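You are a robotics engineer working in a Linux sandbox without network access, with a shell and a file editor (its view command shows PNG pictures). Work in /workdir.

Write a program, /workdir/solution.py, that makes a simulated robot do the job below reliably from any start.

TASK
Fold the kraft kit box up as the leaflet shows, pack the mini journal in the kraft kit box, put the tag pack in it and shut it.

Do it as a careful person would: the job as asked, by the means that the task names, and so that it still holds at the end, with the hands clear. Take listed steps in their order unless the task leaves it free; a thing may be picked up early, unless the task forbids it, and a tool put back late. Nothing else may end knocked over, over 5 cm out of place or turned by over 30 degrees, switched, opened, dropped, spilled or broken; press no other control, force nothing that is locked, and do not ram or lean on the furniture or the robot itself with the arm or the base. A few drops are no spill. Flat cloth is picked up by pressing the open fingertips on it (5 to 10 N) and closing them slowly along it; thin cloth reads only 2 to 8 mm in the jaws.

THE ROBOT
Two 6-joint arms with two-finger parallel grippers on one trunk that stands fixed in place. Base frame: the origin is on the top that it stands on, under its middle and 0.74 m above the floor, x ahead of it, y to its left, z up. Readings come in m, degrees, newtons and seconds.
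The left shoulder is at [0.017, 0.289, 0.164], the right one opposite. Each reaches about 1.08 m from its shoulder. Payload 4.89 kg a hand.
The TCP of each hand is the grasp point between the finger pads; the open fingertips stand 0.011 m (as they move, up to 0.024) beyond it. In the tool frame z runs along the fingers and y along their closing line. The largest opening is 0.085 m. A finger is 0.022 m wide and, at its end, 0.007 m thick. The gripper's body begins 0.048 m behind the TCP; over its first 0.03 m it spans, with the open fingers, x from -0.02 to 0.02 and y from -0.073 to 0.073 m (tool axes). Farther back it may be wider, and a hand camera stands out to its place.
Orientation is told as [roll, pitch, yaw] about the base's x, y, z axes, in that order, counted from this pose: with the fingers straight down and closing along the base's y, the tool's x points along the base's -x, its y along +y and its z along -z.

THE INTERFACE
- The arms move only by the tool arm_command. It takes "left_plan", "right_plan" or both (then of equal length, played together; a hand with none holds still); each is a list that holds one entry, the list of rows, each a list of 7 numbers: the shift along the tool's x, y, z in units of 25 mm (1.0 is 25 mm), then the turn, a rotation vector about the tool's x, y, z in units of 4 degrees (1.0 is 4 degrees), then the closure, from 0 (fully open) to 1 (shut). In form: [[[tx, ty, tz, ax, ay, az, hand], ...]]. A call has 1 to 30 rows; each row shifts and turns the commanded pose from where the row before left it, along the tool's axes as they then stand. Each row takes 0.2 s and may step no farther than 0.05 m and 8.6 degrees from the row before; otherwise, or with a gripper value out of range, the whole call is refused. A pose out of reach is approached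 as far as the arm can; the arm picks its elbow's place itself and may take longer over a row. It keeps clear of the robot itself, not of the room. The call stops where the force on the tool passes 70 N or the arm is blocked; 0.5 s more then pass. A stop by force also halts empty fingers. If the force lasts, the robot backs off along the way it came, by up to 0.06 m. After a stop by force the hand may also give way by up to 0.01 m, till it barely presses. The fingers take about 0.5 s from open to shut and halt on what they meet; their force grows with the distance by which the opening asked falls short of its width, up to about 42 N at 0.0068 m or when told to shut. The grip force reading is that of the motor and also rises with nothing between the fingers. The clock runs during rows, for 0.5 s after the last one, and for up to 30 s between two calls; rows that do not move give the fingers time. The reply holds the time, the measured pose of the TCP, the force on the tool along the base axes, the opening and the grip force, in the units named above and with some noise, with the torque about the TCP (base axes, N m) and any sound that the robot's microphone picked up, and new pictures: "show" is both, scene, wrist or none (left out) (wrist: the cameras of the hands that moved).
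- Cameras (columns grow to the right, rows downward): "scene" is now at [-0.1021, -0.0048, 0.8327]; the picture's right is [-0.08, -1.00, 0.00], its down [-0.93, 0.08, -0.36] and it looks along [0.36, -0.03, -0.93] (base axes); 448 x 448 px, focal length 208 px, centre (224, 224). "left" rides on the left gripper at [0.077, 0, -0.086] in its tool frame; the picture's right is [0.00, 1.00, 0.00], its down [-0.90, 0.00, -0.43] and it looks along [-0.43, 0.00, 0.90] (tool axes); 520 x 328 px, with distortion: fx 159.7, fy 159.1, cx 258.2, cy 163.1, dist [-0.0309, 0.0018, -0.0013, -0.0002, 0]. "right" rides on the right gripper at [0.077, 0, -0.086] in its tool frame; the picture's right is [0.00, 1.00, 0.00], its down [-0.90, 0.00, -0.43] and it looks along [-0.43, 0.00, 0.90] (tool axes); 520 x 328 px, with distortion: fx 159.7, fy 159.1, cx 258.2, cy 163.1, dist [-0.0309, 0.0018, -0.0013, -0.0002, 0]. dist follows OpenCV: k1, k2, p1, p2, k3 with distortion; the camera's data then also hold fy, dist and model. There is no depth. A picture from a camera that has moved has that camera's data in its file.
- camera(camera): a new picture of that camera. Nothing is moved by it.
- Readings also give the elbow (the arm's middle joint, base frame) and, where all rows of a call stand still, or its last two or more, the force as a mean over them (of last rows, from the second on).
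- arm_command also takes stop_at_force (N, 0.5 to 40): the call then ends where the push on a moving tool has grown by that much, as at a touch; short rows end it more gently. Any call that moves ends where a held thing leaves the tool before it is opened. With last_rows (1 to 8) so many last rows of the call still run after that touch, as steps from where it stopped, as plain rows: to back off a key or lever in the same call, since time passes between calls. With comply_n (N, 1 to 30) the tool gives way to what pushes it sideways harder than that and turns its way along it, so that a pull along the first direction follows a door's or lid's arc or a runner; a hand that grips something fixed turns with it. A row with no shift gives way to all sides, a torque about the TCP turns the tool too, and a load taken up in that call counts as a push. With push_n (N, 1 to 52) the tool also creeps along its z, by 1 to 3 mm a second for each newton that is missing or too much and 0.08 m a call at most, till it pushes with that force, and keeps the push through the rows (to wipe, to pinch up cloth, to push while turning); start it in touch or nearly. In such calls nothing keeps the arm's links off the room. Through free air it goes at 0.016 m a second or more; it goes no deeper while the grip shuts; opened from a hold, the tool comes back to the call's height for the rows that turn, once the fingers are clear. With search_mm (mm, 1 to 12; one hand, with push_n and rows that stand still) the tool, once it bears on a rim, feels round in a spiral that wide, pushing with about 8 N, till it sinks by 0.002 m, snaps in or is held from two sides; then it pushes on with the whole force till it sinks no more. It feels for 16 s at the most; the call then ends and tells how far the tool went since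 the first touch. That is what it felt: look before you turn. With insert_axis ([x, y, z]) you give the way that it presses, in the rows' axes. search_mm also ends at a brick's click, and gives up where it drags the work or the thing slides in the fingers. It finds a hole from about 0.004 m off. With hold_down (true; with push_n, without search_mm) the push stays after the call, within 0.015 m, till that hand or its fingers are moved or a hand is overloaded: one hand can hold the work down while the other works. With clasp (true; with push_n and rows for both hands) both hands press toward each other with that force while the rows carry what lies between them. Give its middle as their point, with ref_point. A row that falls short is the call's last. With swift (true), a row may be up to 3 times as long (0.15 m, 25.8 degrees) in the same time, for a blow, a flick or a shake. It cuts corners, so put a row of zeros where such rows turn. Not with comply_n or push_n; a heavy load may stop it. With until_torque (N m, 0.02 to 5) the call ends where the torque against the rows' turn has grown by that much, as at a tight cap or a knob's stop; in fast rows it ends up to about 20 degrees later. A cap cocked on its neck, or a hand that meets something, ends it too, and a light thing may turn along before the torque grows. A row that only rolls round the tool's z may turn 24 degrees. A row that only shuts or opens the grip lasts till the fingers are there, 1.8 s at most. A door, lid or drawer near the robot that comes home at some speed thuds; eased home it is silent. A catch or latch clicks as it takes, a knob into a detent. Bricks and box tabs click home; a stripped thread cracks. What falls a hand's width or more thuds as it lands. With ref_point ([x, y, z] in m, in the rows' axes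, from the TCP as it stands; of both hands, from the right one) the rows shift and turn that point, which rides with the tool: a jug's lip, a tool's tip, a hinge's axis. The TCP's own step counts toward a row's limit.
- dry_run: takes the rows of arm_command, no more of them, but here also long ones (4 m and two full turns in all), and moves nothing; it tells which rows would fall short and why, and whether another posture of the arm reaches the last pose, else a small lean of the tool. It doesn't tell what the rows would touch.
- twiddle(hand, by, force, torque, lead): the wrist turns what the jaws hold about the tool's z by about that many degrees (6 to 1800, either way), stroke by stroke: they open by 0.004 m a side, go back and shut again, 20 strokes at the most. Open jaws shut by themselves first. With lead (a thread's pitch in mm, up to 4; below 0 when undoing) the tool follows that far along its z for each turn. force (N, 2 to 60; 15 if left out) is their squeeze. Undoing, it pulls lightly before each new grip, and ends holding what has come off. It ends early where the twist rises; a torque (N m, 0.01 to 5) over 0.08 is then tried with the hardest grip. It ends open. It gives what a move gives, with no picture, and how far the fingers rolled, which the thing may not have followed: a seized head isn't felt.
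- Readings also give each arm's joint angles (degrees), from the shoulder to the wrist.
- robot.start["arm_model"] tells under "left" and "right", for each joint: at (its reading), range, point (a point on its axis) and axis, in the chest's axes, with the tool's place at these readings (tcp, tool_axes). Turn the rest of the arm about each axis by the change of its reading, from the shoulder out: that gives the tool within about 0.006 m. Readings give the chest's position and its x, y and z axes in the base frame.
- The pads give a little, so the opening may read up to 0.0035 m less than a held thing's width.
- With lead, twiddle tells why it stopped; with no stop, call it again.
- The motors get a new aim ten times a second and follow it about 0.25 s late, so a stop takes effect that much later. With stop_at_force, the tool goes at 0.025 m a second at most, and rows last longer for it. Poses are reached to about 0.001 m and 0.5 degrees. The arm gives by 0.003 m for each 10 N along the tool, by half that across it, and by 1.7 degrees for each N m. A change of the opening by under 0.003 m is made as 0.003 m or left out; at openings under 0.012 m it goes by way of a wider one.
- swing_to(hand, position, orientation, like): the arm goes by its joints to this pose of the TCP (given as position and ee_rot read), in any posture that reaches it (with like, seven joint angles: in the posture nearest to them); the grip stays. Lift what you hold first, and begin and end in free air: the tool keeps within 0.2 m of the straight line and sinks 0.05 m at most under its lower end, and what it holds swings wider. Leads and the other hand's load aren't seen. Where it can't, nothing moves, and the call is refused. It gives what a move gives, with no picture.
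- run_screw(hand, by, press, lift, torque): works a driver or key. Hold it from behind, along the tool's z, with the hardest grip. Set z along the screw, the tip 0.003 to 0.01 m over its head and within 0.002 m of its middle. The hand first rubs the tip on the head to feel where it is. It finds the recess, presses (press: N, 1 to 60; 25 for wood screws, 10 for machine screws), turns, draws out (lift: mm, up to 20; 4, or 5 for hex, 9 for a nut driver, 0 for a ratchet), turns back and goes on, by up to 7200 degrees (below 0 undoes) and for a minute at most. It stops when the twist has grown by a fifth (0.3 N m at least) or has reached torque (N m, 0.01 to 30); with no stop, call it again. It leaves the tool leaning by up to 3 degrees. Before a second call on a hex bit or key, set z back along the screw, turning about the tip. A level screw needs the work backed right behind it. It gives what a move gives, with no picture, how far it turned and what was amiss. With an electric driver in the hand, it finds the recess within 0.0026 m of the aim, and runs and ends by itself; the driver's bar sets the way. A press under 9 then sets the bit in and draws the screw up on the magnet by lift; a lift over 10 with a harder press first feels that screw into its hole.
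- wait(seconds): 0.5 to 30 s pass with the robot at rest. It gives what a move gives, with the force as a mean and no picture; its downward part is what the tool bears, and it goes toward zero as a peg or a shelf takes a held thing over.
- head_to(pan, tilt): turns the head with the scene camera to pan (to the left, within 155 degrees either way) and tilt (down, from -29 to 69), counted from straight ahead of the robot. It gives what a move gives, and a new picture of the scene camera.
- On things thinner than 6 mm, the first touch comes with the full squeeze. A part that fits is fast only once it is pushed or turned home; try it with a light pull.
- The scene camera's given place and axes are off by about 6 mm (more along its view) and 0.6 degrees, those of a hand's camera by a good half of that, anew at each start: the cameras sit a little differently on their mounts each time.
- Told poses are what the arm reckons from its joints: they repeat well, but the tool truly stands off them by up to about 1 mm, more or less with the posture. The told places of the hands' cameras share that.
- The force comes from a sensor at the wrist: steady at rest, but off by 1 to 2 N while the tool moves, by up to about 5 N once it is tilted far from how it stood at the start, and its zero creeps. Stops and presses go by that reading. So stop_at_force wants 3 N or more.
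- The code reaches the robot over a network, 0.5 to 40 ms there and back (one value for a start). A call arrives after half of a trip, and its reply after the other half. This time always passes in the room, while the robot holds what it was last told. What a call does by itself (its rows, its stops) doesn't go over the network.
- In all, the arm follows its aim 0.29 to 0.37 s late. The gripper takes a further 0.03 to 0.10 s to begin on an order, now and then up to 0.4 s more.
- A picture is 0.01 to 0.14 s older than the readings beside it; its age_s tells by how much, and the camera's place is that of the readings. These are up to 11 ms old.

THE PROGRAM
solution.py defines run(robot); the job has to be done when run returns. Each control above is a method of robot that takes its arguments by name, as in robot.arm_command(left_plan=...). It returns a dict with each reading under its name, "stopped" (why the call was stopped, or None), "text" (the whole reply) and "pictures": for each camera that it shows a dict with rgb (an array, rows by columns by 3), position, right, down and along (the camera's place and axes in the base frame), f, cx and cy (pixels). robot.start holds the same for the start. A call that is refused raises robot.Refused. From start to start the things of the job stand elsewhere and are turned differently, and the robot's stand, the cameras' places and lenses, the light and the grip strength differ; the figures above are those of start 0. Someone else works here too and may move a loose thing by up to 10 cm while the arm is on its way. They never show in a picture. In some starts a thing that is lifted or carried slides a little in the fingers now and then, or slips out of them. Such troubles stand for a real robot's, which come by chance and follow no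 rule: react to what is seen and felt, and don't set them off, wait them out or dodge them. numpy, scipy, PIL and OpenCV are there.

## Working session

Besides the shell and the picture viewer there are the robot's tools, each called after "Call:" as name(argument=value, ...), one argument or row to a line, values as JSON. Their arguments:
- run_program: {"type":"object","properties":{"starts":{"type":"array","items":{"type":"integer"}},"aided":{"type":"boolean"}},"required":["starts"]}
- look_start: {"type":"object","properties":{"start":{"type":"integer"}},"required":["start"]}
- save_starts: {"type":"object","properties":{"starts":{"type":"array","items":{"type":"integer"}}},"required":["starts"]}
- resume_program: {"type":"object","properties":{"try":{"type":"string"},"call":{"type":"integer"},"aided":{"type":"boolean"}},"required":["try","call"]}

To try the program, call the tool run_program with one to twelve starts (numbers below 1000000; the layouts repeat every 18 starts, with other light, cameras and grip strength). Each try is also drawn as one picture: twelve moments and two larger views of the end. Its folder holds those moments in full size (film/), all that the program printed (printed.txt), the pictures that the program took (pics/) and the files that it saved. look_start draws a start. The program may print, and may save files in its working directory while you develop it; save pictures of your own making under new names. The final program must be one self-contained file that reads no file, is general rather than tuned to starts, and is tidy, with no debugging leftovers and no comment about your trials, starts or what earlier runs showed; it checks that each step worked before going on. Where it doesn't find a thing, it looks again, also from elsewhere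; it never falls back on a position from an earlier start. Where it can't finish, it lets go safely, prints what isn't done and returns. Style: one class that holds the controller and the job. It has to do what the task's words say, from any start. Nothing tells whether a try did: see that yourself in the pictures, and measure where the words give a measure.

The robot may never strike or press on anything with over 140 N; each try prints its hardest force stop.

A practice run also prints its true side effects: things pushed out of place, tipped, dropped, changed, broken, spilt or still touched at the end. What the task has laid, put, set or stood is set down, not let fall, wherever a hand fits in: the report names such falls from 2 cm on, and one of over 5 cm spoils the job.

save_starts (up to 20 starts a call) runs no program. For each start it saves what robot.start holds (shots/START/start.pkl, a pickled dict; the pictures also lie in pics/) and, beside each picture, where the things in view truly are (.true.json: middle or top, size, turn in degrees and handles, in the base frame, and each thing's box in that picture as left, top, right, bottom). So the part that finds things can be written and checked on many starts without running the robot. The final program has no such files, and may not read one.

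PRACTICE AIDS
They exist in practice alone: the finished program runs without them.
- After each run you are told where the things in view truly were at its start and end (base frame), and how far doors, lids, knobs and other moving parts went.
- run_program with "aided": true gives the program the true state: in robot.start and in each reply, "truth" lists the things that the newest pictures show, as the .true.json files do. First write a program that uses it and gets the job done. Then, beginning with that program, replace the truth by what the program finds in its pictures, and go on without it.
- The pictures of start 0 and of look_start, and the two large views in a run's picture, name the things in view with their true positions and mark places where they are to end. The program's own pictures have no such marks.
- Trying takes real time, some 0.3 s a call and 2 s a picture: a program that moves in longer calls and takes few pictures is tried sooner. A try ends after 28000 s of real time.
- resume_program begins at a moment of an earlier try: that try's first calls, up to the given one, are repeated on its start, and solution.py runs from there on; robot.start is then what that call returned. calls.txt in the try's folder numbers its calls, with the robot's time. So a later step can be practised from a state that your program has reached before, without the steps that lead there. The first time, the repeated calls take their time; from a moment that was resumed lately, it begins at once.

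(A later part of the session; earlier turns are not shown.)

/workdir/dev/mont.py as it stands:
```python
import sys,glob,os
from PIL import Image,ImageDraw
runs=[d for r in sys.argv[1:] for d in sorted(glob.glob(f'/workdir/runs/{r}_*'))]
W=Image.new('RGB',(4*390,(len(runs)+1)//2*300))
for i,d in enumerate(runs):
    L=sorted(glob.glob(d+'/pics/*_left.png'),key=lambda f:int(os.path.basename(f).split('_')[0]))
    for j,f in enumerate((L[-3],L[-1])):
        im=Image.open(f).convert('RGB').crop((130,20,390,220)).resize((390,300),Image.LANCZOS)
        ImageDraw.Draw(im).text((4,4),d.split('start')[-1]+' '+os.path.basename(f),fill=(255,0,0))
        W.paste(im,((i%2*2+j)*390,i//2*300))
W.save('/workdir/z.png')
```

Call:
run_program(
  starts=[2187,2206,2225,2244,2263,2282,2301,2320,2339],
)

```text
start 2187: the program ran to its end; ended at 821 s after 383 calls; force stops 0; side effects: none; picture: runs/102_start2187/film.png
truly, at the start (base frame, m): kraft kit box middle [0.164, 0.01, 0.002], turned 67.0 degrees; mini journal middle [0.162, -0.212, 0.009], turned 137.0 degrees; kraft kit box inside top [0.162, 0.011, 0.003], turned 67.0 degrees; tag pack middle [0.212, 0.291, 0.008], turned -68.0 degrees; kraft kit box inner wall middle [0.287, -0.043, 0.002], turned to 0.0 degrees (shut 90.0, open 0.0); kraft kit box wall top middle [0.266, -0.034, 0.002], turned to -0.0 degrees (shut 90.0, open 0.0); kraft kit box right front ear middle [0.288, 0.072, 0.002], turned to 0.0 degrees (shut 90.0, open 0.0); kraft kit box front wall middle [0.245, -0.025, 0.002], turned to -0.0 degrees (shut 90.0, open 0.0); kraft kit box left front ear middle [0.205, -0.123, 0.002], turned to 0.0 degrees (shut 90.0, open 0.0)
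truly, at the end (base frame, m): kraft kit box inside top [0.279, -0.058, 0.003], turned 65.0 degrees; kraft kit box left side middle [0.243, -0.137, 0.021], turned to 89.2 degrees (shut 90.0, open 0.0); kraft kit box left lid wing middle [0.242, -0.129, 0.024], turned to 98.3 degrees (shut 90.0, open 0.0); kraft kit box wall top middle [0.34, -0.087, 0.041], turned to 88.6 degrees (shut 90.0, open 0.0); kraft kit box front wall middle [0.343, -0.088, 0.021], turned to 89.3 degrees (shut 90.0, open 0.0); kraft kit box inner wall middle [0.337, -0.086, 0.022], turned to 92.1 degrees (shut 90.0, open 0.0); kraft kit box lid flap middle [0.333, -0.084, 0.022], turned to 82.8 degrees (shut 90.0, open 0.0); kraft kit box lid middle [0.274, -0.056, 0.039], turned to 94.6 degrees (shut 90.0, open 0.0); kraft kit box right side middle [0.317, 0.02, 0.021], turned to 89.5 degrees (shut 90.0, open 0.0); kraft kit box right lid wing middle [0.31, 0.016, 0.024], turned to 95.3 degrees (shut 90.0, open 0.0); kraft kit box back wall middle [0.217, -0.029, 0.021], turned to 86.9 degrees (shut 90.0, open 0.0)
truly, parts that move: kraft kit box inner wall turns from 90 (shut) to 0 (open) degrees: 0 at the start, -0.2 to 133.9 on the way, 92.1 at the end; kraft kit box wall top turns from 90 (shut) to 0 (open) degrees: -0 at the start, -0.1 to 98.5 on the way, 88.6 at the end; kraft kit box right front ear turns from 90 (shut) to 0 (open) degrees: 0 at the start, -50.5 to 146.4 on the way, 89.5 at the end; kraft kit box front wall turns from 90 (shut) to 0 (open) degrees: -0 at the start, -0 to 90.7 on the way, 89.3 at the end; kraft kit box left front ear turns from 90 (shut) to 0 (open) degrees: 0 at the start, -45.8 to 146.5 on the way, 89.5 at the end; kraft kit box right side turns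 from 90 (shut) to 0 (open) degrees: 0 at the start, 0 to 152 on the way, 89.5 at the end; kraft kit box right back ear turns from 90 (shut) to 0 (open) degrees: 0 at the start, -50.4 to 153.1 on the way, 89.2 at the end; kraft kit box left side turns from 90 (shut) to 0 (open) degrees: 0 at the start, 0 to 150.7 on the way, 89.2 at the end
The box is folded, packed and shut.

start 2206: the program ran to its end; ended at 831 s after 386 calls; force stops 0; side effects: none; picture: runs/102_start2206/film.png
truly, at the start (base frame, m): kraft kit box middle [0.211, -0.062, 0.002], turned 70.0 degrees; mini journal middle [0.134, -0.233, 0.009], turned 125.0 degrees; kraft kit box inside top [0.209, -0.061, 0.003], turned 70.0 degrees; tag pack middle [0.138, 0.195, 0.008], turned -136.0 degrees; kraft kit box right front ear middle [0.331, 0.008, 0.002], turned to 0.0 degrees (shut 90.0, open 0.0); kraft kit box inner wall middle [0.337, -0.107, 0.002], turned to 0.0 degrees (shut 90.0, open 0.0); kraft kit box right side middle [0.247, 0.038, 0.002], turned to 0.0 degrees (shut 90.0, open 0.0); kraft kit box wall top middle [0.316, -0.099, 0.002], turned to -0.0 degrees (shut 90.0, open 0.0); kraft kit box front wall middle [0.294, -0.092, 0.002], turned to -0.0 degrees (shut 90.0, open 0.0)
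truly, at the end (base frame, m): kraft kit box inside top [0.275, -0.057, 0.003], turned 65.0 degrees; kraft kit box left side middle [0.241, -0.136, 0.021], turned to 89.5 degrees (shut 90.0, open 0.0); kraft kit box left lid wing middle [0.239, -0.128, 0.025], turned to 99.2 degrees (shut 90.0, open 0.0); kraft kit box wall top middle [0.337, -0.085, 0.04], turned to 93.8 degrees (shut 90.0, open 0.0); kraft kit box front wall middle [0.34, -0.087, 0.021], turned to 89.3 degrees (shut 90.0, open 0.0); kraft kit box inner wall middle [0.334, -0.084, 0.021], turned to 86.9 degrees (shut 90.0, open 0.0); kraft kit box lid flap middle [0.33, -0.082, 0.022], turned to 83.0 degrees (shut 90.0, open 0.0); kraft kit box lid middle [0.271, -0.055, 0.039], turned to 94.4 degrees (shut 90.0, open 0.0); kraft kit box right side middle [0.313, 0.021, 0.021], turned to 89.5 degrees (shut 90.0, open 0.0); kraft kit box right lid wing middle [0.306, 0.018, 0.025], turned to 95.5 degrees (shut 90.0, open 0.0); kraft kit box back wall middle [0.213, -0.028, 0.021], turned to 86.9 degrees (shut 90.0, open 0.0)
truly, parts that move: kraft kit box right front ear turns from 90 (shut) to 0 (open) degrees: 0 at the start, -47.4 to 146.8 on the way, 89.5 at the end; kraft kit box inner wall turns from 90 (shut) to 0 (open) degrees: 0 at the start, 0 to 119.1 on the way, 86.9 at the end; kraft kit box right side turns from 90 (shut) to 0 (open) degrees: 0 at the start, 0 to 151.2 on the way, 89.5 at the end; kraft kit box wall top turns from 90 (shut) to 0 (open) degrees: -0 at the start, -0.1 to 98.5 on the way, 93.8 at the end; kraft kit box front wall turns from 90 (shut) to 0 (open) degrees: -0 at the start, -0 to 90.7 on the way, 89.3 at the end; kraft kit box left front ear turns from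 90 (shut) to 0 (open) degrees: 0 at the start, -50.6 to 148.3 on the way, 89.5 at the end; kraft kit box left side turns from 90 (shut) to 0 (open) degrees: 0 at the start, -0.1 to 152 on the way, 89.5 at the end; kraft kit box right back ear turns from 90 (shut) to 0 (open) degrees: 0 at the start, -47.4 to 153 on the way, 89.2 at the end
The box is folded, packed and shut.

start 2225: the program ran to its end; ended at 822 s after 384 calls; force stops 0; side effects: none; picture: runs/102_start2225/film.png
truly, at the start (base frame, m): kraft kit box middle [0.159, -0.093, 0.002], turned 89.0 degrees; mini journal middle [0.2, -0.277, 0.009], turned 4.0 degrees; kraft kit box inside top [0.157, -0.093, 0.003], turned 89.0 degrees; tag pack middle [0.154, 0.208, 0.008], turned 146.0 degrees; kraft kit box inner wall middle [0.293, -0.096, 0.002], turned to 0.0 degrees (shut 90.0, open 0.0); kraft kit box right front ear middle [0.251, 0.011, 0.002], turned to 0.0 degrees (shut 90.0, open 0.0); kraft kit box wall top middle [0.27, -0.095, 0.002], turned to -0.0 degrees (shut 90.0, open 0.0); kraft kit box front wall middle [0.248, -0.095, 0.002], turned to -0.0 degrees (shut 90.0, open 0.0); kraft kit box left front ear middle [0.246, -0.201, 0.002], turned to 0.0 degrees (shut 90.0, open 0.0); kraft kit box right side middle [0.161, 0.014, 0.002], turned to 0.0 degrees (shut 90.0, open 0.0)
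truly, at the end (base frame, m): kraft kit box inside top [0.278, -0.058, 0.003], turned 65.0 degrees; kraft kit box left side middle [0.243, -0.137, 0.021], turned to 89.7 degrees (shut 90.0, open 0.0); kraft kit box left lid wing middle [0.242, -0.129, 0.024], turned to 96.9 degrees (shut 90.0, open 0.0); kraft kit box wall top middle [0.34, -0.086, 0.04], turned to 94.9 degrees (shut 90.0, open 0.0); kraft kit box front wall middle [0.343, -0.088, 0.021], turned to 89.3 degrees (shut 90.0, open 0.0); kraft kit box inner wall middle [0.337, -0.085, 0.021], turned to 84.8 degrees (shut 90.0, open 0.0); kraft kit box lid flap middle [0.333, -0.083, 0.022], turned to 83.7 degrees (shut 90.0, open 0.0); kraft kit box lid middle [0.274, -0.055, 0.039], turned to 94.7 degrees (shut 90.0, open 0.0); kraft kit box right side middle [0.316, 0.02, 0.021], turned to 89.7 degrees (shut 90.0, open 0.0); kraft kit box right lid wing middle [0.309, 0.017, 0.024], turned to 95.1 degrees (shut 90.0, open 0.0); kraft kit box back wall middle [0.216, -0.029, 0.021], turned to 86.9 degrees (shut 90.0, open 0.0)
truly, parts that move: kraft kit box inner wall turns from 90 (shut) to 0 (open) degrees: 0 at the start, 0 to 107.7 on the way, 84.8 at the end; kraft kit box right front ear turns from 90 (shut) to 0 (open) degrees: 0 at the start, -42.3 to 146 on the way, 89.5 at the end; kraft kit box wall top turns from 90 (shut) to 0 (open) degrees: -0 at the start, -0 to 98.5 on the way, 94.9 at the end; kraft kit box front wall turns from 90 (shut) to 0 (open) degrees: -0 at the start, -0 to 90.7 on the way, 89.3 at the end; kraft kit box left front ear turns from 90 (shut) to 0 (open) degrees: 0 at the start, -50.4 to 148.3 on the way, 89.5 at the end; kraft kit box right side turns from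 90 (shut) to 0 (open) degrees: 0 at the start, 0 to 149.8 on the way, 89.7 at the end; kraft kit box left side turns from 90 (shut) to 0 (open) degrees: 0 at the start, 0 to 151.9 on the way, 89.7 at the end; kraft kit box left back ear turns from 90 (shut) to 0 (open) degrees: 0 at the start, -50.3 to 150.4 on the way, 89.3 at the end
The box is folded, packed and shut.

start 2244: the program ran to its end; ended at 851 s after 392 calls; force stops 0; side effects: none; picture: runs/102_start2244/film.png
truly, at the start (base frame, m): kraft kit box middle [0.22, 0.061, 0.002], turned 54.0 degrees; mini journal middle [0.111, -0.19, 0.009], turned 143.0 degrees; kraft kit box inside top [0.218, 0.062, 0.003], turned 54.0 degrees; tag pack middle [0.21, 0.351, 0.008], turned -75.0 degrees; kraft kit box right front ear middle [0.354, 0.095, 0.002], turned to -0.0 degrees (shut 90.0, open 0.0); kraft kit box inner wall middle [0.329, -0.017, 0.002], turned to 0.0 degrees (shut 90.0, open 0.0); pink t-shirt middle [0.162, 0.775, 0.023], its own corners (two of the hem, then the upper outer ends) [[0.107, 0.823, 0.035], [0.258, 0.825, 0.002], [0.176, 0.679, 0.001], [0.088, 0.806, 0.027]], the middle of its top edge [0.096, 0.82, 0.002], 25% lying open; kraft kit box wall top middle [0.31, -0.004, 0.002], turned to -0.0 degrees (shut 90.0, open 0.0); kraft kit box front wall middle [0.292, 0.01, 0.002], turned to -0.0 degrees (shut 90.0, open 0.0); kraft kit box right side middle [0.281, 0.148, 0.002], turned to 0.0 degrees (shut 90.0, open 0.0); kraft kit box left front ear middle [0.231, -0.077, 0.002], turned to 0.0 degrees (shut 90.0, open 0.0); kraft kit box left side middle [0.158, -0.025, 0.002], turned to 0.0 degrees (shut 90.0, open 0.0); kraft kit box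 right back ear middle [0.209, 0.199, 0.002], turned to 0.0 degrees (shut 90.0, open 0.0); kraft kit box back wall middle [0.147, 0.113, 0.002], turned to -0.0 degrees (shut 90.0, open 0.0)
truly, at the end (base frame, m): kraft kit box inside top [0.278, -0.059, 0.003], turned 65.0 degrees; kraft kit box left side middle [0.243, -0.139, 0.021], turned to 89.7 degrees (shut 90.0, open 0.0); kraft kit box left lid wing middle [0.242, -0.131, 0.025], turned to 97.4 degrees (shut 90.0, open 0.0); kraft kit box wall top middle [0.339, -0.088, 0.04], turned to 94.9 degrees (shut 90.0, open 0.0); kraft kit box front wall middle [0.342, -0.089, 0.021], turned to 89.3 degrees (shut 90.0, open 0.0); kraft kit box lid flap middle [0.332, -0.084, 0.023], turned to 83.2 degrees (shut 90.0, open 0.0); kraft kit box inner wall middle [0.337, -0.086, 0.021], turned to 85.8 degrees (shut 90.0, open 0.0); kraft kit box lid middle [0.273, -0.057, 0.039], turned to 94.2 degrees (shut 90.0, open 0.0); kraft kit box right side middle [0.316, 0.019, 0.021], turned to 89.7 degrees (shut 90.0, open 0.0); kraft kit box right lid wing middle [0.309, 0.015, 0.025], turned to 95.7 degrees (shut 90.0, open 0.0); kraft kit box back wall middle [0.216, -0.031, 0.021], turned to 86.8 degrees (shut 90.0, open 0.0)
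truly, parts that move: kraft kit box right front ear turns from 90 (shut) to 0 (open) degrees: -0 at the start, -48 to 146.3 on the way, 89.5 at the end; kraft kit box inner wall turns from 90 (shut) to 0 (open) degrees: 0 at the start, -0.1 to 107.6 on the way, 85.8 at the end; kraft kit box wall top turns from 90 (shut) to 0 (open) degrees: -0 at the start, -0.1 to 98.6 on the way, 94.9 at the end; kraft kit box front wall turns from 90 (shut) to 0 (open) degrees: -0 at the start, -0 to 90.7 on the way, 89.3 at the end; kraft kit box right side turns from 90 (shut) to 0 (open) degrees: 0 at the start, 0 to 151.3 on the way, 89.7 at the end; kraft kit box left front ear turns from 90 (shut) to 0 (open) degrees: 0 at the start, -56.4 to 146.9 on the way, 89.5 at the end; kraft kit box left side turns from 90 (shut) to 0 (open) degrees: 0 at the start, 0 to 153.7 on the way, 89.7 at the end; kraft kit box right back ear turns from 90 (shut) to 0 (open) degrees: 0 at the start, -48 to 154.8 on the way, 89.3 at the end
The box is folded, packed and shut.

start 2263: the program ran to its end; ended at 978 s after 452 calls; force stops 0; side effects: none; picture: runs/102_start2263/film.png
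truly, at the start (base frame, m): kraft kit box middle [0.16, -0.04, 0.002], turned -104.0 degrees; mini journal middle [0.093, 0.245, 0.009], turned -176.0 degrees; kraft kit box inside top [0.162, -0.04, 0.003], turned -104.0 degrees; tag pack middle [0.095, -0.228, 0.008], turned -135.0 degrees; kit box leaflet middle [0.511, 0.06, 0.133], turned -78.0 degrees; kraft kit box lid flap middle [0.404, -0.099, 0.002], turned to 0.0 degrees (shut 90.0, open 0.0); kraft kit box right lid wing middle [0.307, -0.175, 0.002], turned to 0.0 degrees (shut 90.0, open 0.0); kraft kit box lid middle [0.327, -0.08, 0.002], turned to 0.0 degrees (shut 90.0, open 0.0); kraft kit box left lid wing middle [0.352, 0.013, 0.002], turned to 0.0 degrees (shut 90.0, open 0.0); kraft kit box right back ear middle [0.221, -0.163, 0.002], turned to 0.0 degrees (shut 90.0, open 0.0)
truly, at the end (base frame, m): kraft kit box inside top [0.276, -0.058, 0.003], turned 65.0 degrees; kraft kit box left side middle [0.241, -0.137, 0.021], turned to 89.7 degrees (shut 90.0, open 0.0); kraft kit box left lid wing middle [0.239, -0.129, 0.025], turned to 97.5 degrees (shut 90.0, open 0.0); kraft kit box wall top middle [0.338, -0.087, 0.04], turned to 95.1 degrees (shut 90.0, open 0.0); kraft kit box front wall middle [0.341, -0.088, 0.021], turned to 89.3 degrees (shut 90.0, open 0.0); kraft kit box inner wall middle [0.335, -0.085, 0.021], turned to 85.1 degrees (shut 90.0, open 0.0); kraft kit box lid flap middle [0.33, -0.084, 0.022], turned to 83.5 degrees (shut 90.0, open 0.0); kraft kit box lid middle [0.271, -0.056, 0.039], turned to 94.5 degrees (shut 90.0, open 0.0); kraft kit box right side middle [0.315, 0.02, 0.021], turned to 89.7 degrees (shut 90.0, open 0.0); kraft kit box right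 lid wing middle [0.308, 0.016, 0.024], turned to 96.0 degrees (shut 90.0, open 0.0); kit box leaflet middle [0.511, 0.06, 0.133], turned -78.0 degrees; kraft kit box back wall middle [0.214, -0.029, 0.021], turned to 86.9 degrees (shut 90.0, open 0.0)
truly, parts that move: kraft kit box lid flap turns from 90 (shut) to 0 (open) degrees: 0 at the start, -1.2 to 100.8 on the way, 83.5 at the end; kraft kit box right lid wing turns from 90 (shut) to 0 (open) degrees: 0 at the start, -0.1 to 164.3 on the way, 96 at the end; kraft kit box lid turns from 90 (shut) to 0 (open) degrees: 0 at the start, -0.2 to 94.6 on the way, 94.5 at the end; kraft kit box left lid wing turns from 90 (shut) to 0 (open) degrees: 0 at the start, 0 to 166.8 on the way, 97.5 at the end; kraft kit box right back ear turns from 90 (shut) to 0 (open) degrees: 0 at the start, -49 to 150.1 on the way, 89.3 at the end; kraft kit box back wall turns from 90 (shut) to 0 (open) degrees: -0 at the start, -0.9 to 90.7 on the way, 86.9 at the end; kraft kit box left side turns from 90 (shut) to 0 (open) degrees: 0 at the start, 0 to 152.6 on the way, 89.7 at the end; kraft kit box right side turns from 90 (shut) to 0 (open) degrees: 0 at the start, 0 to 151.6 on the way, 89.7 at the end
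Trying to put the tag pack in: stopped in row 11 (right hand): the held thing left the tool; the commanded pose is now the measured one.
The box is folded, packed and shut.

start 2282: the program ran to its end; ended at 859 s after 399 calls; force stops 0; side effects: none; picture: runs/102_start2282/film.png
truly, at the start (base frame, m): kraft kit box middle [0.177, 0.122, 0.002], turned 69.0 degrees; mini journal middle [0.155, -0.162, 0.009], turned -60.0 degrees; kraft kit box inside top [0.175, 0.122, 0.003], turned 69.0 degrees; tag pack middle [0.179, 0.311, 0.008], turned -112.0 degrees; pink t-shirt middle [0.162, 0.775, 0.023], its own corners (two of the hem, then the upper outer ends) [[0.107, 0.823, 0.035], [0.258, 0.825, 0.002], [0.176, 0.679, 0.001], [0.088, 0.806, 0.027]], the middle of its top edge [0.096, 0.82, 0.002], 25% lying open; kraft kit box inner wall middle [0.302, 0.074, 0.002], turned to 0.0 degrees (shut 90.0, open 0.0); kraft kit box wall top middle [0.281, 0.082, 0.002], turned to -0.0 degrees (shut 90.0, open 0.0); kraft kit box front wall middle [0.26, 0.09, 0.002], turned to -0.0 degrees (shut 90.0, open 0.0); kraft kit box right front ear middle [0.298, 0.189, 0.002], turned to 0.0 degrees (shut 90.0, open 0.0); kraft kit box left front ear middle [0.223, -0.009, 0.002], turned to 0.0 degrees (shut 90.0, open 0.0); kraft kit box right side middle [0.215, 0.221, 0.002], turned to 0.0 degrees (shut 90.0, open 0.0); kraft kit box left side middle [0.139, 0.022, 0.002], turned to 0.0 degrees (shut 90.0, open 0.0)
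truly, at the end (base frame, m): kraft kit box inside top [0.277, -0.058, 0.003], turned 65.0 degrees; kraft kit box left side middle [0.242, -0.137, 0.021], turned to 89.7 degrees (shut 90.0, open 0.0); kraft kit box left lid wing middle [0.24, -0.129, 0.025], turned to 97.7 degrees (shut 90.0, open 0.0); kraft kit box wall top middle [0.338, -0.087, 0.04], turned to 94.5 degrees (shut 90.0, open 0.0); kraft kit box front wall middle [0.341, -0.088, 0.021], turned to 89.3 degrees (shut 90.0, open 0.0); kraft kit box lid flap middle [0.331, -0.083, 0.023], turned to 83.4 degrees (shut 90.0, open 0.0); kraft kit box inner wall middle [0.335, -0.085, 0.021], turned to 86.1 degrees (shut 90.0, open 0.0); kraft kit box lid middle [0.272, -0.056, 0.039], turned to 94.1 degrees (shut 90.0, open 0.0); kraft kit box right side middle [0.316, 0.02, 0.021], turned to 89.7 degrees (shut 90.0, open 0.0); kraft kit box right lid wing middle [0.309, 0.016, 0.025], turned to 96.3 degrees (shut 90.0, open 0.0); kraft kit box back wall middle [0.215, -0.029, 0.021], turned to 86.8 degrees (shut 90.0, open 0.0)
truly, parts that move: kraft kit box inner wall turns from 90 (shut) to 0 (open) degrees: 0 at the start, -0.1 to 106.5 on the way, 86.1 at the end; kraft kit box wall top turns from 90 (shut) to 0 (open) degrees: -0 at the start, -0.1 to 98.6 on the way, 94.5 at the end; kraft kit box front wall turns from 90 (shut) to 0 (open) degrees: -0 at the start, -0 to 90.7 on the way, 89.3 at the end; kraft kit box right front ear turns from 90 (shut) to 0 (open) degrees: 0 at the start, -52.7 to 147.9 on the way, 89.5 at the end; kraft kit box left front ear turns from 90 (shut) to 0 (open) degrees: 0 at the start, -48.7 to 145.9 on the way, 89.5 at the end; kraft kit box right side turns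 from 90 (shut) to 0 (open) degrees: 0 at the start, 0 to 152.6 on the way, 89.7 at the end; kraft kit box left side turns from 90 (shut) to 0 (open) degrees: 0 at the start, 0 to 151.5 on the way, 89.7 at the end; kraft kit box back wall turns from 90 (shut) to 0 (open) degrees: -0 at the start, -0.6 to 90.7 on the way, 86.8 at the end
The box is folded, packed and shut.

start 2301: the program ran to its end; ended at 853 s after 390 calls; force stops 0; side effects: none; picture: runs/102_start2301/film.png
truly, at the start (base frame, m): kraft kit box middle [0.249, -0.017, 0.002], turned 74.0 degrees; mini journal middle [0.194, -0.2, 0.009], turned -32.0 degrees; kraft kit box inside top [0.247, -0.017, 0.003], turned 74.0 degrees; tag pack middle [0.166, 0.313, 0.008], turned -47.0 degrees; kraft kit box inner wall middle [0.378, -0.054, 0.002], turned to 0.0 degrees (shut 90.0, open 0.0); kraft kit box left front ear middle [0.307, -0.144, 0.002], turned to 0.0 degrees (shut 90.0, open 0.0); kraft kit box wall top middle [0.357, -0.048, 0.002], turned to -0.0 degrees (shut 90.0, open 0.0); kraft kit box front wall middle [0.335, -0.041, 0.002], turned to -0.0 degrees (shut 90.0, open 0.0); pink t-shirt middle [0.212, 0.725, 0.023], its own corners (two of the hem, then the upper outer ends) [[0.157, 0.773, 0.035], [0.308, 0.775, 0.002], [0.226, 0.629, 0.001], [0.138, 0.756, 0.027]], the middle of its top edge [0.146, 0.77, 0.002], 25% lying open; kraft kit box left side middle [0.22, -0.12, 0.002], turned to 0.0 degrees (shut 90.0, open 0.0)
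truly, at the end (base frame, m): kraft kit box inside top [0.278, -0.058, 0.003], turned 65.0 degrees; kraft kit box left side middle [0.243, -0.137, 0.021], turned to 89.7 degrees (shut 90.0, open 0.0); kraft kit box left lid wing middle [0.241, -0.129, 0.025], turned to 96.8 degrees (shut 90.0, open 0.0); kraft kit box wall top middle [0.339, -0.087, 0.04], turned to 95.1 degrees (shut 90.0, open 0.0); kraft kit box front wall middle [0.342, -0.088, 0.021], turned to 89.3 degrees (shut 90.0, open 0.0); kraft kit box inner wall middle [0.336, -0.086, 0.021], turned to 85.5 degrees (shut 90.0, open 0.0); kraft kit box lid flap middle [0.332, -0.084, 0.023], turned to 83.2 degrees (shut 90.0, open 0.0); kraft kit box lid middle [0.273, -0.056, 0.039], turned to 94.4 degrees (shut 90.0, open 0.0); kraft kit box right side middle [0.317, 0.02, 0.021], turned to 89.7 degrees (shut 90.0, open 0.0); kraft kit box right lid wing middle [0.309, 0.016, 0.025], turned to 96.9 degrees (shut 90.0, open 0.0); kraft kit box back wall middle [0.216, -0.029, 0.021], turned to 86.9 degrees (shut 90.0, open 0.0)
truly, parts that move: kraft kit box inner wall turns from 90 (shut) to 0 (open) degrees: 0 at the start, -0.1 to 107.8 on the way, 85.5 at the end; kraft kit box left front ear turns from 90 (shut) to 0 (open) degrees: 0 at the start, -56.3 to 146.7 on the way, 89.5 at the end; kraft kit box wall top turns from 90 (shut) to 0 (open) degrees: -0 at the start, -0.1 to 98.6 on the way, 95.1 at the end; kraft kit box front wall turns from 90 (shut) to 0 (open) degrees: -0 at the start, -0 to 90.7 on the way, 89.3 at the end; kraft kit box left side turns from 90 (shut) to 0 (open) degrees: 0 at the start, 0 to 153.6 on the way, 89.7 at the end; kraft kit box right back ear turns from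 90 (shut) to 0 (open) degrees: 0 at the start, -53.9 to 150.2 on the way, 89.3 at the end; kraft kit box right side turns from 90 (shut) to 0 (open) degrees: 0 at the start, 0 to 153 on the way, 89.7 at the end; kraft kit box left back ear turns from 90 (shut) to 0 (open) degrees: 0 at the start, -56.3 to 150.7 on the way, 89.2 at the end
The box is folded, packed and shut.

start 2320: the program ran to its end; ended at 874 s after 403 calls; force stops 0; side effects: none; picture: runs/102_start2320/film.png
truly, at the start (base frame, m): kraft kit box middle [0.21, 0.071, 0.002], turned 84.0 degrees; mini journal middle [0.17, -0.284, 0.009], turned 128.0 degrees; kraft kit box inside top [0.209, 0.071, 0.003], turned 84.0 degrees; tag pack middle [0.189, 0.254, 0.008], turned 79.0 degrees; kraft kit box left front ear middle [0.289, -0.043, 0.002], turned to 0.0 degrees (shut 90.0, open 0.0); kraft kit box inner wall middle [0.344, 0.057, 0.002], turned to 0.0 degrees (shut 90.0, open 0.0); kraft kit box right front ear middle [0.311, 0.167, 0.002], turned to 0.0 degrees (shut 90.0, open 0.0); kraft kit box wall top middle [0.321, 0.06, 0.002], turned to -0.0 degrees (shut 90.0, open 0.0)
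truly, at the end (base frame, m): kraft kit box inside top [0.277, -0.058, 0.003], turned 64.0 degrees; kraft kit box left side middle [0.241, -0.137, 0.021], turned to 89.7 degrees (shut 90.0, open 0.0); kraft kit box left lid wing middle [0.239, -0.129, 0.025], turned to 97.5 degrees (shut 90.0, open 0.0); kraft kit box wall top middle [0.338, -0.088, 0.04], turned to 95.1 degrees (shut 90.0, open 0.0); kraft kit box front wall middle [0.341, -0.089, 0.021], turned to 89.3 degrees (shut 90.0, open 0.0); kraft kit box lid flap middle [0.331, -0.084, 0.024], turned to 84.3 degrees (shut 90.0, open 0.0); kraft kit box inner wall middle [0.335, -0.086, 0.021], turned to 84.8 degrees (shut 90.0, open 0.0); kraft kit box lid middle [0.272, -0.056, 0.04], turned to 93.9 degrees (shut 90.0, open 0.0); kraft kit box right side middle [0.316, 0.019, 0.021], turned to 89.7 degrees (shut 90.0, open 0.0); kraft kit box right lid wing middle [0.309, 0.016, 0.025], turned to 95.0 degrees (shut 90.0, open 0.0); kraft kit box back wall middle [0.215, -0.029, 0.021], turned to 86.8 degrees (shut 90.0, open 0.0); pink t-shirt middle [0.212, 0.675, 0.023], its own corners (two of the hem, then the upper outer ends) [[0.157, 0.723, 0.035], [0.308, 0.725, 0.002], [0.226, 0.579, 0.001], [0.138, 0.706, 0.027]], the middle of its top edge [0.146, 0.72, 0.002], 25% lying open
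truly, parts that move: kraft kit box left front ear turns from 90 (shut) to 0 (open) degrees: 0 at the start, -45.8 to 147.6 on the way, 89.5 at the end; kraft kit box inner wall turns from 90 (shut) to 0 (open) degrees: 0 at the start, 0 to 107 on the way, 84.8 at the end; kraft kit box right front ear turns from 90 (shut) to 0 (open) degrees: 0 at the start, -51.1 to 145.9 on the way, 89.5 at the end; kraft kit box wall top turns from 90 (shut) to 0 (open) degrees: -0 at the start, -0 to 98.6 on the way, 95.1 at the end; kraft kit box right side turns from 90 (shut) to 0 (open) degrees: 0 at the start, 0 to 152.2 on the way, 89.7 at the end; kraft kit box front wall turns from 90 (shut) to 0 (open) degrees: -0 at the start, -0 to 90.7 on the way, 89.3 at the end; kraft kit box right back ear turns from 90 (shut) to 0 (open) degrees: 0 at the start, -51 to 152.2 on the way, 89.3 at the end; kraft kit box left side turns from 90 (shut) to 0 (open) degrees: 0 at the start, 0 to 150.7 on the way, 89.7 at the end
Trying to pack the mini journal: stopped in row 5 (right hand): the held thing left the tool; the commanded pose is now the measured one.
The box is folded, packed and shut.

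start 2339: the program ran to its end; ended at 864 s after 406 calls; force stops 0; side effects: none; picture: runs/102_start2339/film.png
truly, at the start (base frame, m): kraft kit box middle [0.216, 0.104, 0.002], turned 97.0 degrees; mini journal middle [0.204, -0.131, 0.009], turned -179.0 degrees; kraft kit box inside top [0.215, 0.104, 0.003], turned 97.0 degrees; tag pack middle [0.238, 0.294, 0.008], turned -111.0 degrees; kraft kit box left front ear middle [0.318, 0.009, 0.002], turned to 0.0 degrees (shut 90.0, open 0.0); kraft kit box inner wall middle [0.35, 0.119, 0.002], turned to 0.0 degrees (shut 90.0, open 0.0); kraft kit box wall top middle [0.327, 0.117, 0.002], turned to -0.0 degrees (shut 90.0, open 0.0); kraft kit box front wall middle [0.305, 0.114, 0.002], turned to -0.0 degrees (shut 90.0, open 0.0); kraft kit box right front ear middle [0.294, 0.22, 0.002], turned to 0.0 degrees (shut 90.0, open 0.0); kraft kit box left side middle [0.229, -0.001, 0.002], turned to 0.0 degrees (shut 90.0, open 0.0); kraft kit box right side middle [0.204, 0.21, 0.002], turned to 0.0 degrees (shut 90.0, open 0.0); kraft kit box left back ear middle [0.141, -0.011, 0.002], turned to 0.0 degrees (shut 90.0, open 0.0)
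truly, at the end (base frame, m): kraft kit box inside top [0.28, -0.058, 0.003], turned 65.0 degrees; kraft kit box left side middle [0.244, -0.137, 0.021], turned to 89.7 degrees (shut 90.0, open 0.0); kraft kit box left lid wing middle [0.243, -0.129, 0.025], turned to 98.0 degrees (shut 90.0, open 0.0); kraft kit box wall top middle [0.341, -0.087, 0.04], turned to 94.7 degrees (shut 90.0, open 0.0); kraft kit box front wall middle [0.344, -0.088, 0.021], turned to 89.3 degrees (shut 90.0, open 0.0); kraft kit box lid flap middle [0.334, -0.083, 0.024], turned to 84.4 degrees (shut 90.0, open 0.0); kraft kit box inner wall middle [0.338, -0.085, 0.021], turned to 85.1 degrees (shut 90.0, open 0.0); kraft kit box lid middle [0.275, -0.055, 0.04], turned to 93.9 degrees (shut 90.0, open 0.0); kraft kit box right side middle [0.318, 0.02, 0.021], turned to 89.7 degrees (shut 90.0, open 0.0); kraft kit box right lid wing middle [0.311, 0.017, 0.025], turned to 95.7 degrees (shut 90.0, open 0.0); kraft kit box back wall middle [0.218, -0.029, 0.021], turned to 86.8 degrees (shut 90.0, open 0.0)
truly, parts that move: kraft kit box left front ear turns from 90 (shut) to 0 (open) degrees: 0 at the start, -47.8 to 147.7 on the way, 89.5 at the end; kraft kit box inner wall turns from 90 (shut) to 0 (open) degrees: 0 at the start, -0.3 to 102.1 on the way, 85.1 at the end; kraft kit box wall top turns from 90 (shut) to 0 (open) degrees: -0 at the start, -0.2 to 98.5 on the way, 94.7 at the end; kraft kit box front wall turns from 90 (shut) to 0 (open) degrees: -0 at the start, -0 to 90.7 on the way, 89.3 at the end; kraft kit box right front ear turns from 90 (shut) to 0 (open) degrees: 0 at the start, -47.3 to 146.1 on the way, 89.5 at the end; kraft kit box left side turns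 from 90 (shut) to 0 (open) degrees: 0 at the start, 0 to 151.2 on the way, 89.7 at the end; kraft kit box right side turns from 90 (shut) to 0 (open) degrees: 0 at the start, 0 to 151.1 on the way, 89.7 at the end; kraft kit box left back ear turns from 90 (shut) to 0 (open) degrees: 0 at the start, -47.8 to 149.4 on the way, 89.2 at the end
The box is folded, packed and shut.
```

```bash
cd /workdir; python3 dev/mont.py 101
```

```text
(no output)
```

View /workdir/z.png

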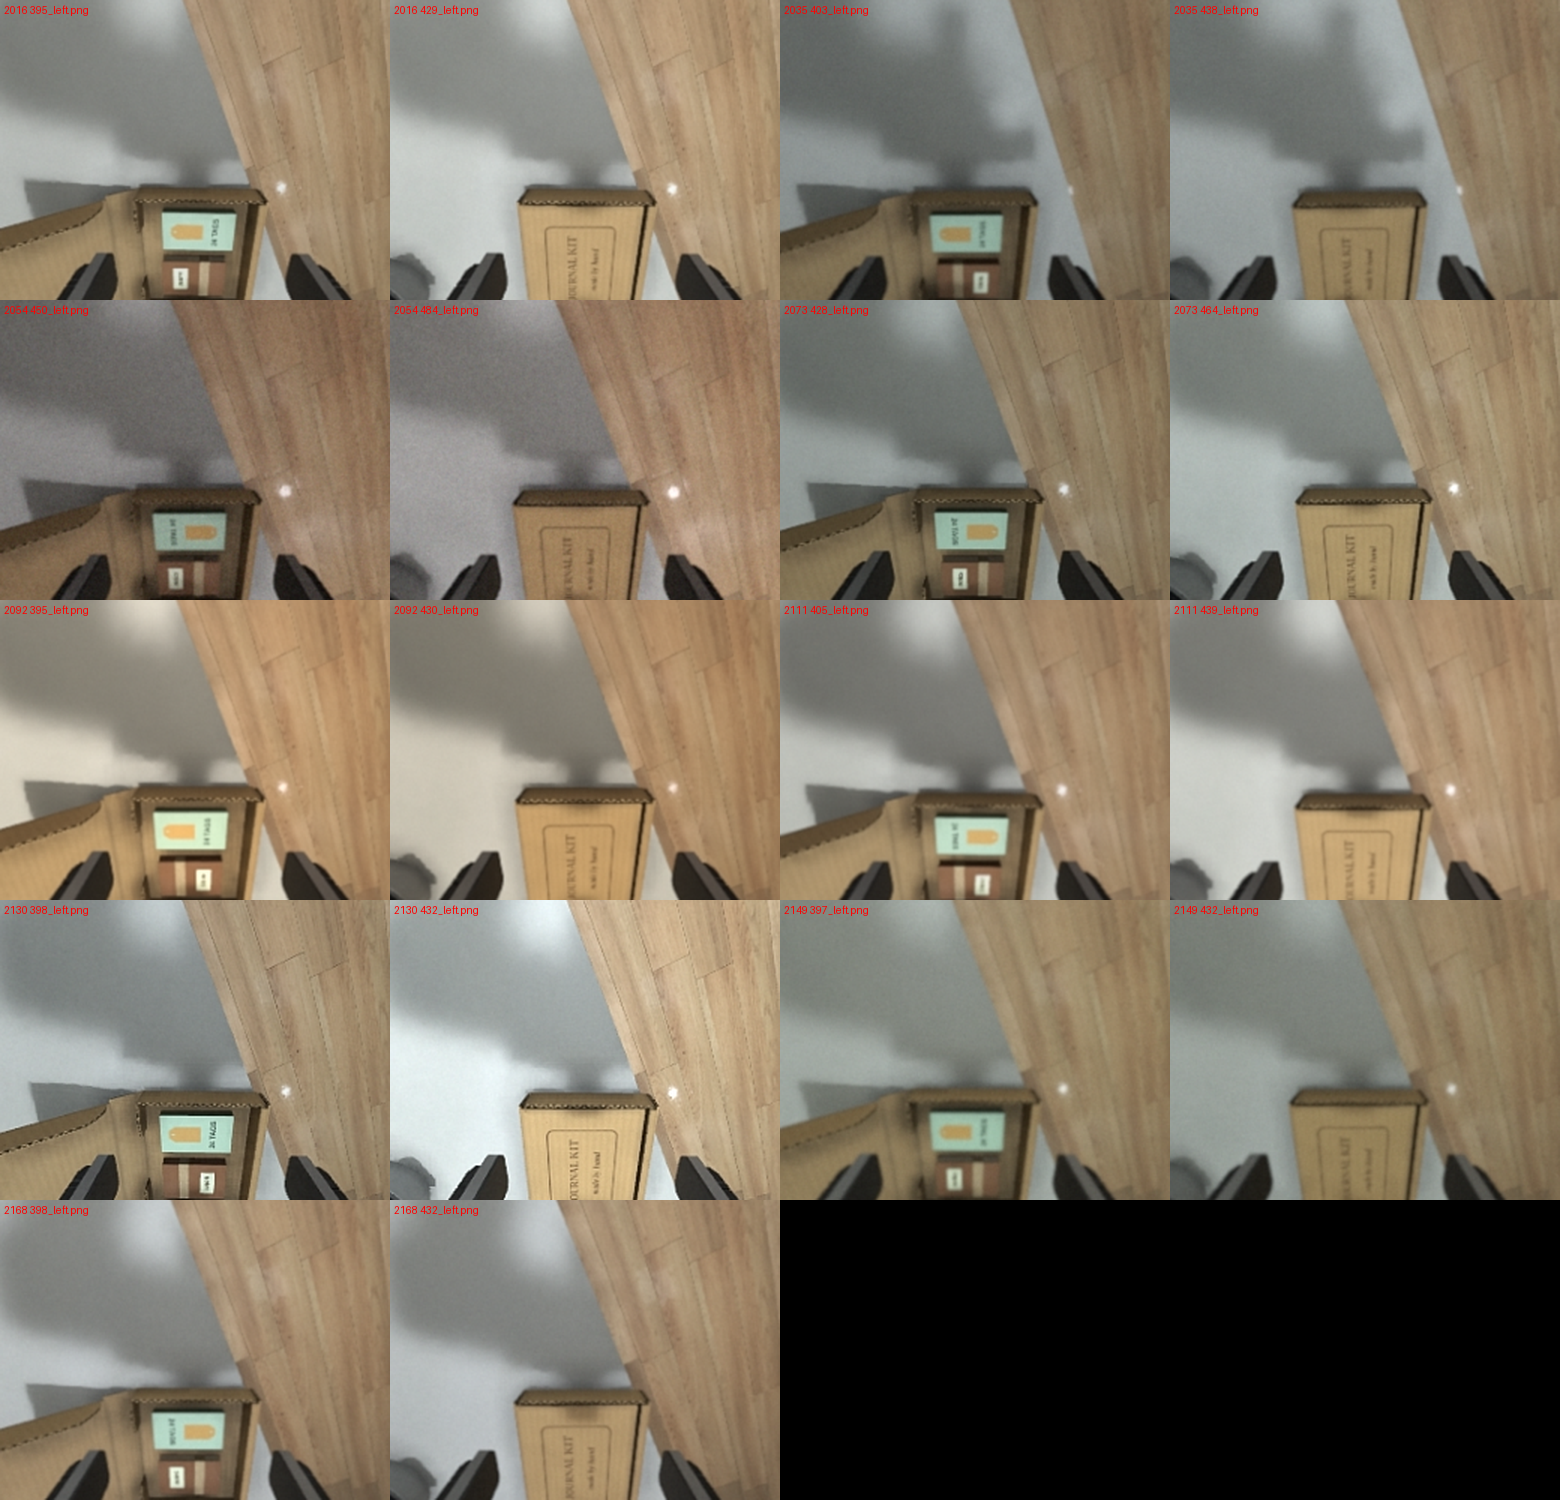

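```bash
cd /workdir; python3 dev/mont.py 102; md5sum solution.py runs/10[012]_*/solution.py | cut -c1-32 | sort | uniq -c; grep -H "Trying\|Not done" runs/10[012]_*/printed.txt
```

```text
     21 2d8a1c03074d338f8be2d2216ca513d2
runs/101_start2054/printed.txt:Trying to lock the inner wall: the tabs have not clicked home.
runs/101_start2073/printed.txt:Trying to put the tag pack in: the tag pack is not between the fingers.
runs/102_start2263/printed.txt:Trying to put the tag pack in: stopped in row 11 (right hand): the held thing left the tool; the commanded pose is now the measured one.
runs/102_start2320/printed.txt:Trying to pack the mini journal: stopped in row 5 (right hand): the held thing left the tool; the commanded pose is now the measured one.
```

View /workdir/z.png

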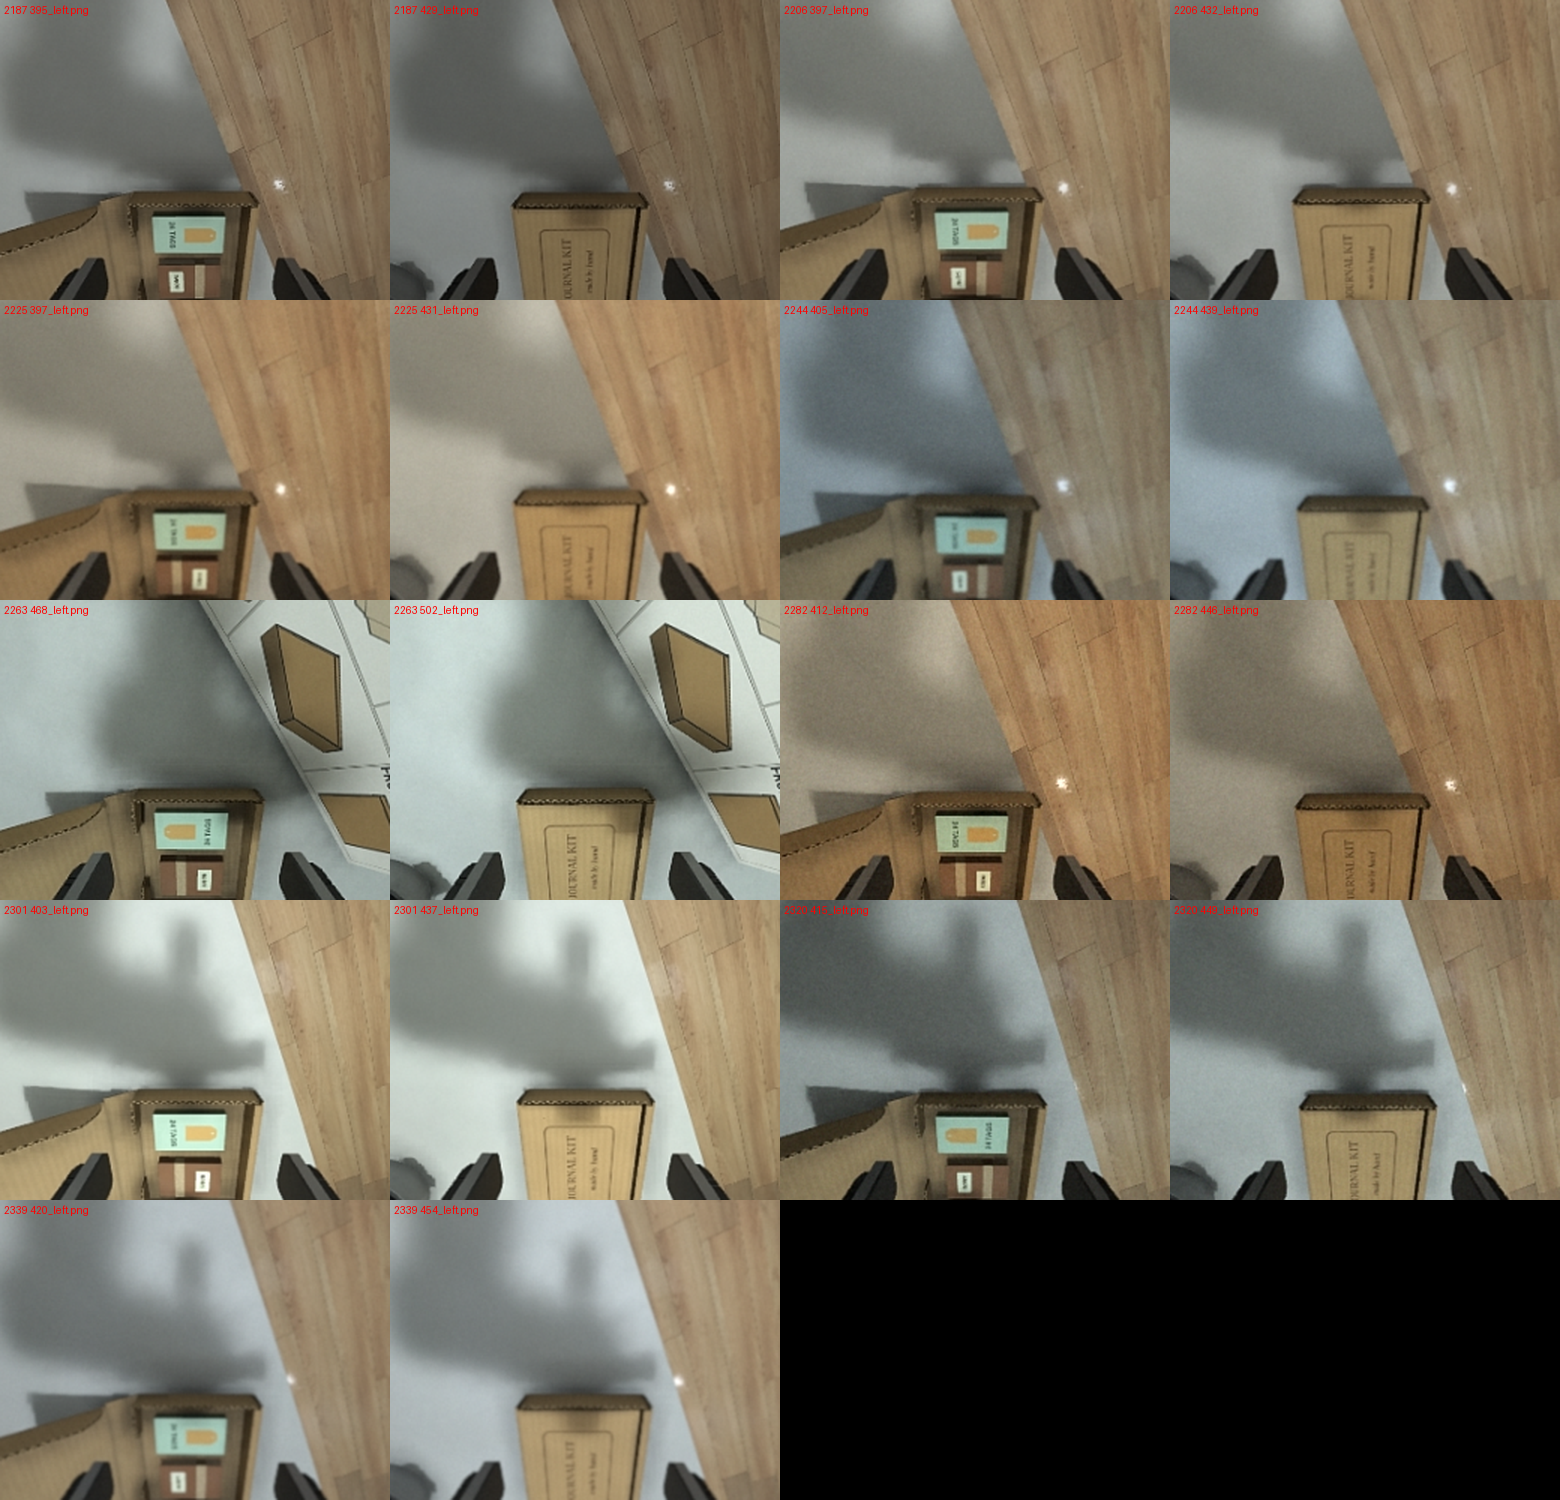

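```bash
cd /workdir; python3 dev/mont.py 100; python3 - <<'E'
import glob,os
from PIL import Image, ImageDraw
fs=sorted(glob.glob('runs/101_start2073/pics/*.png')); ns=[int(os.path.basename(f)[:3]) for f in fs]
one=[f for f,n in zip(fs,ns) if n>360 and n-1 not in ns and n+1 not in ns and 'left' in f]
print(one)
top=Image.open('z.png').convert('RGB').crop((0,0,1560,300))
im=Image.new('RGB',(1560,300+328)); im.paste(top,(0,0))
for i,f in enumerate(one[:3]):
    p=Image.open(f).convert('RGB'); ImageDraw.Draw(p).text((5,5),'2073 '+os.path.basename(f),fill=(255,0,0)); im.paste(p,(520*i,300))
im.save('z2.png')
E
```

```text
['runs/101_start2073/pics/377_left.png', 'runs/101_start2073/pics/395_left.png', 'runs/101_start2073/pics/403_left.png', 'runs/101_start2073/pics/412_left.png']
```

View /workdir/z2.png

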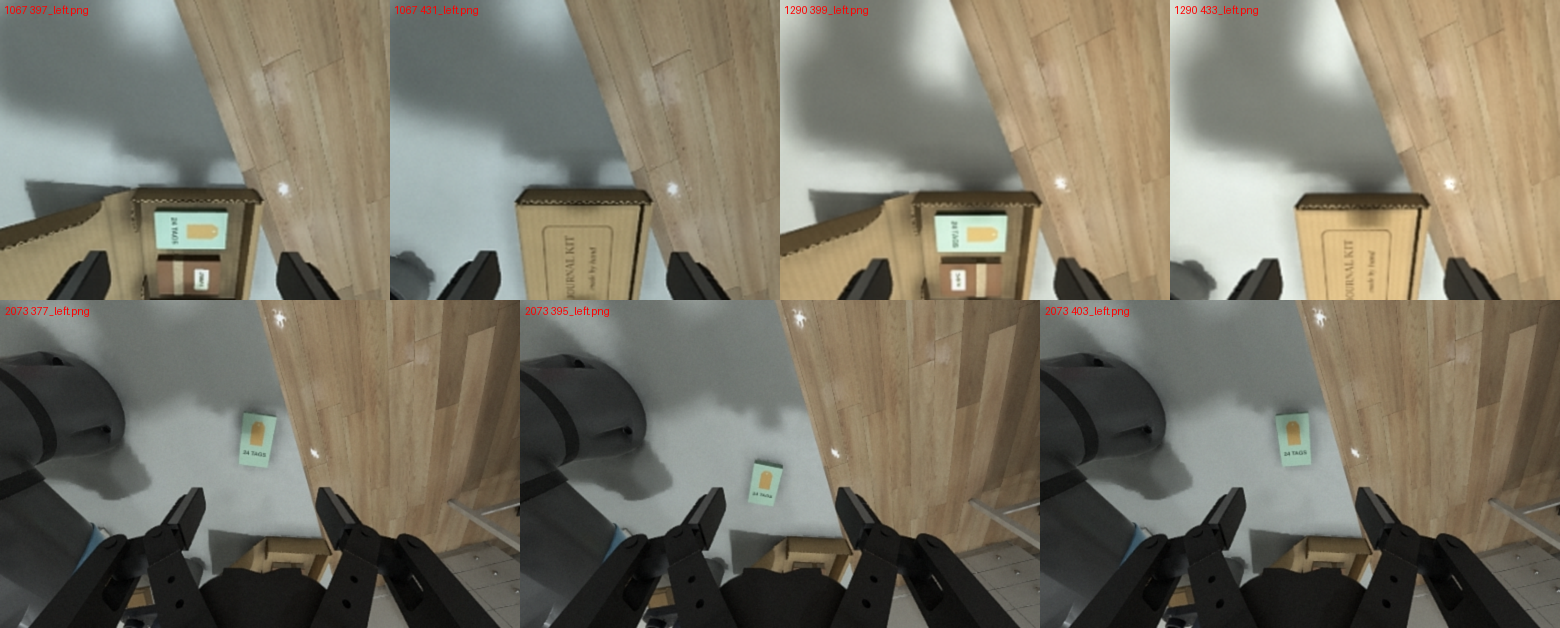

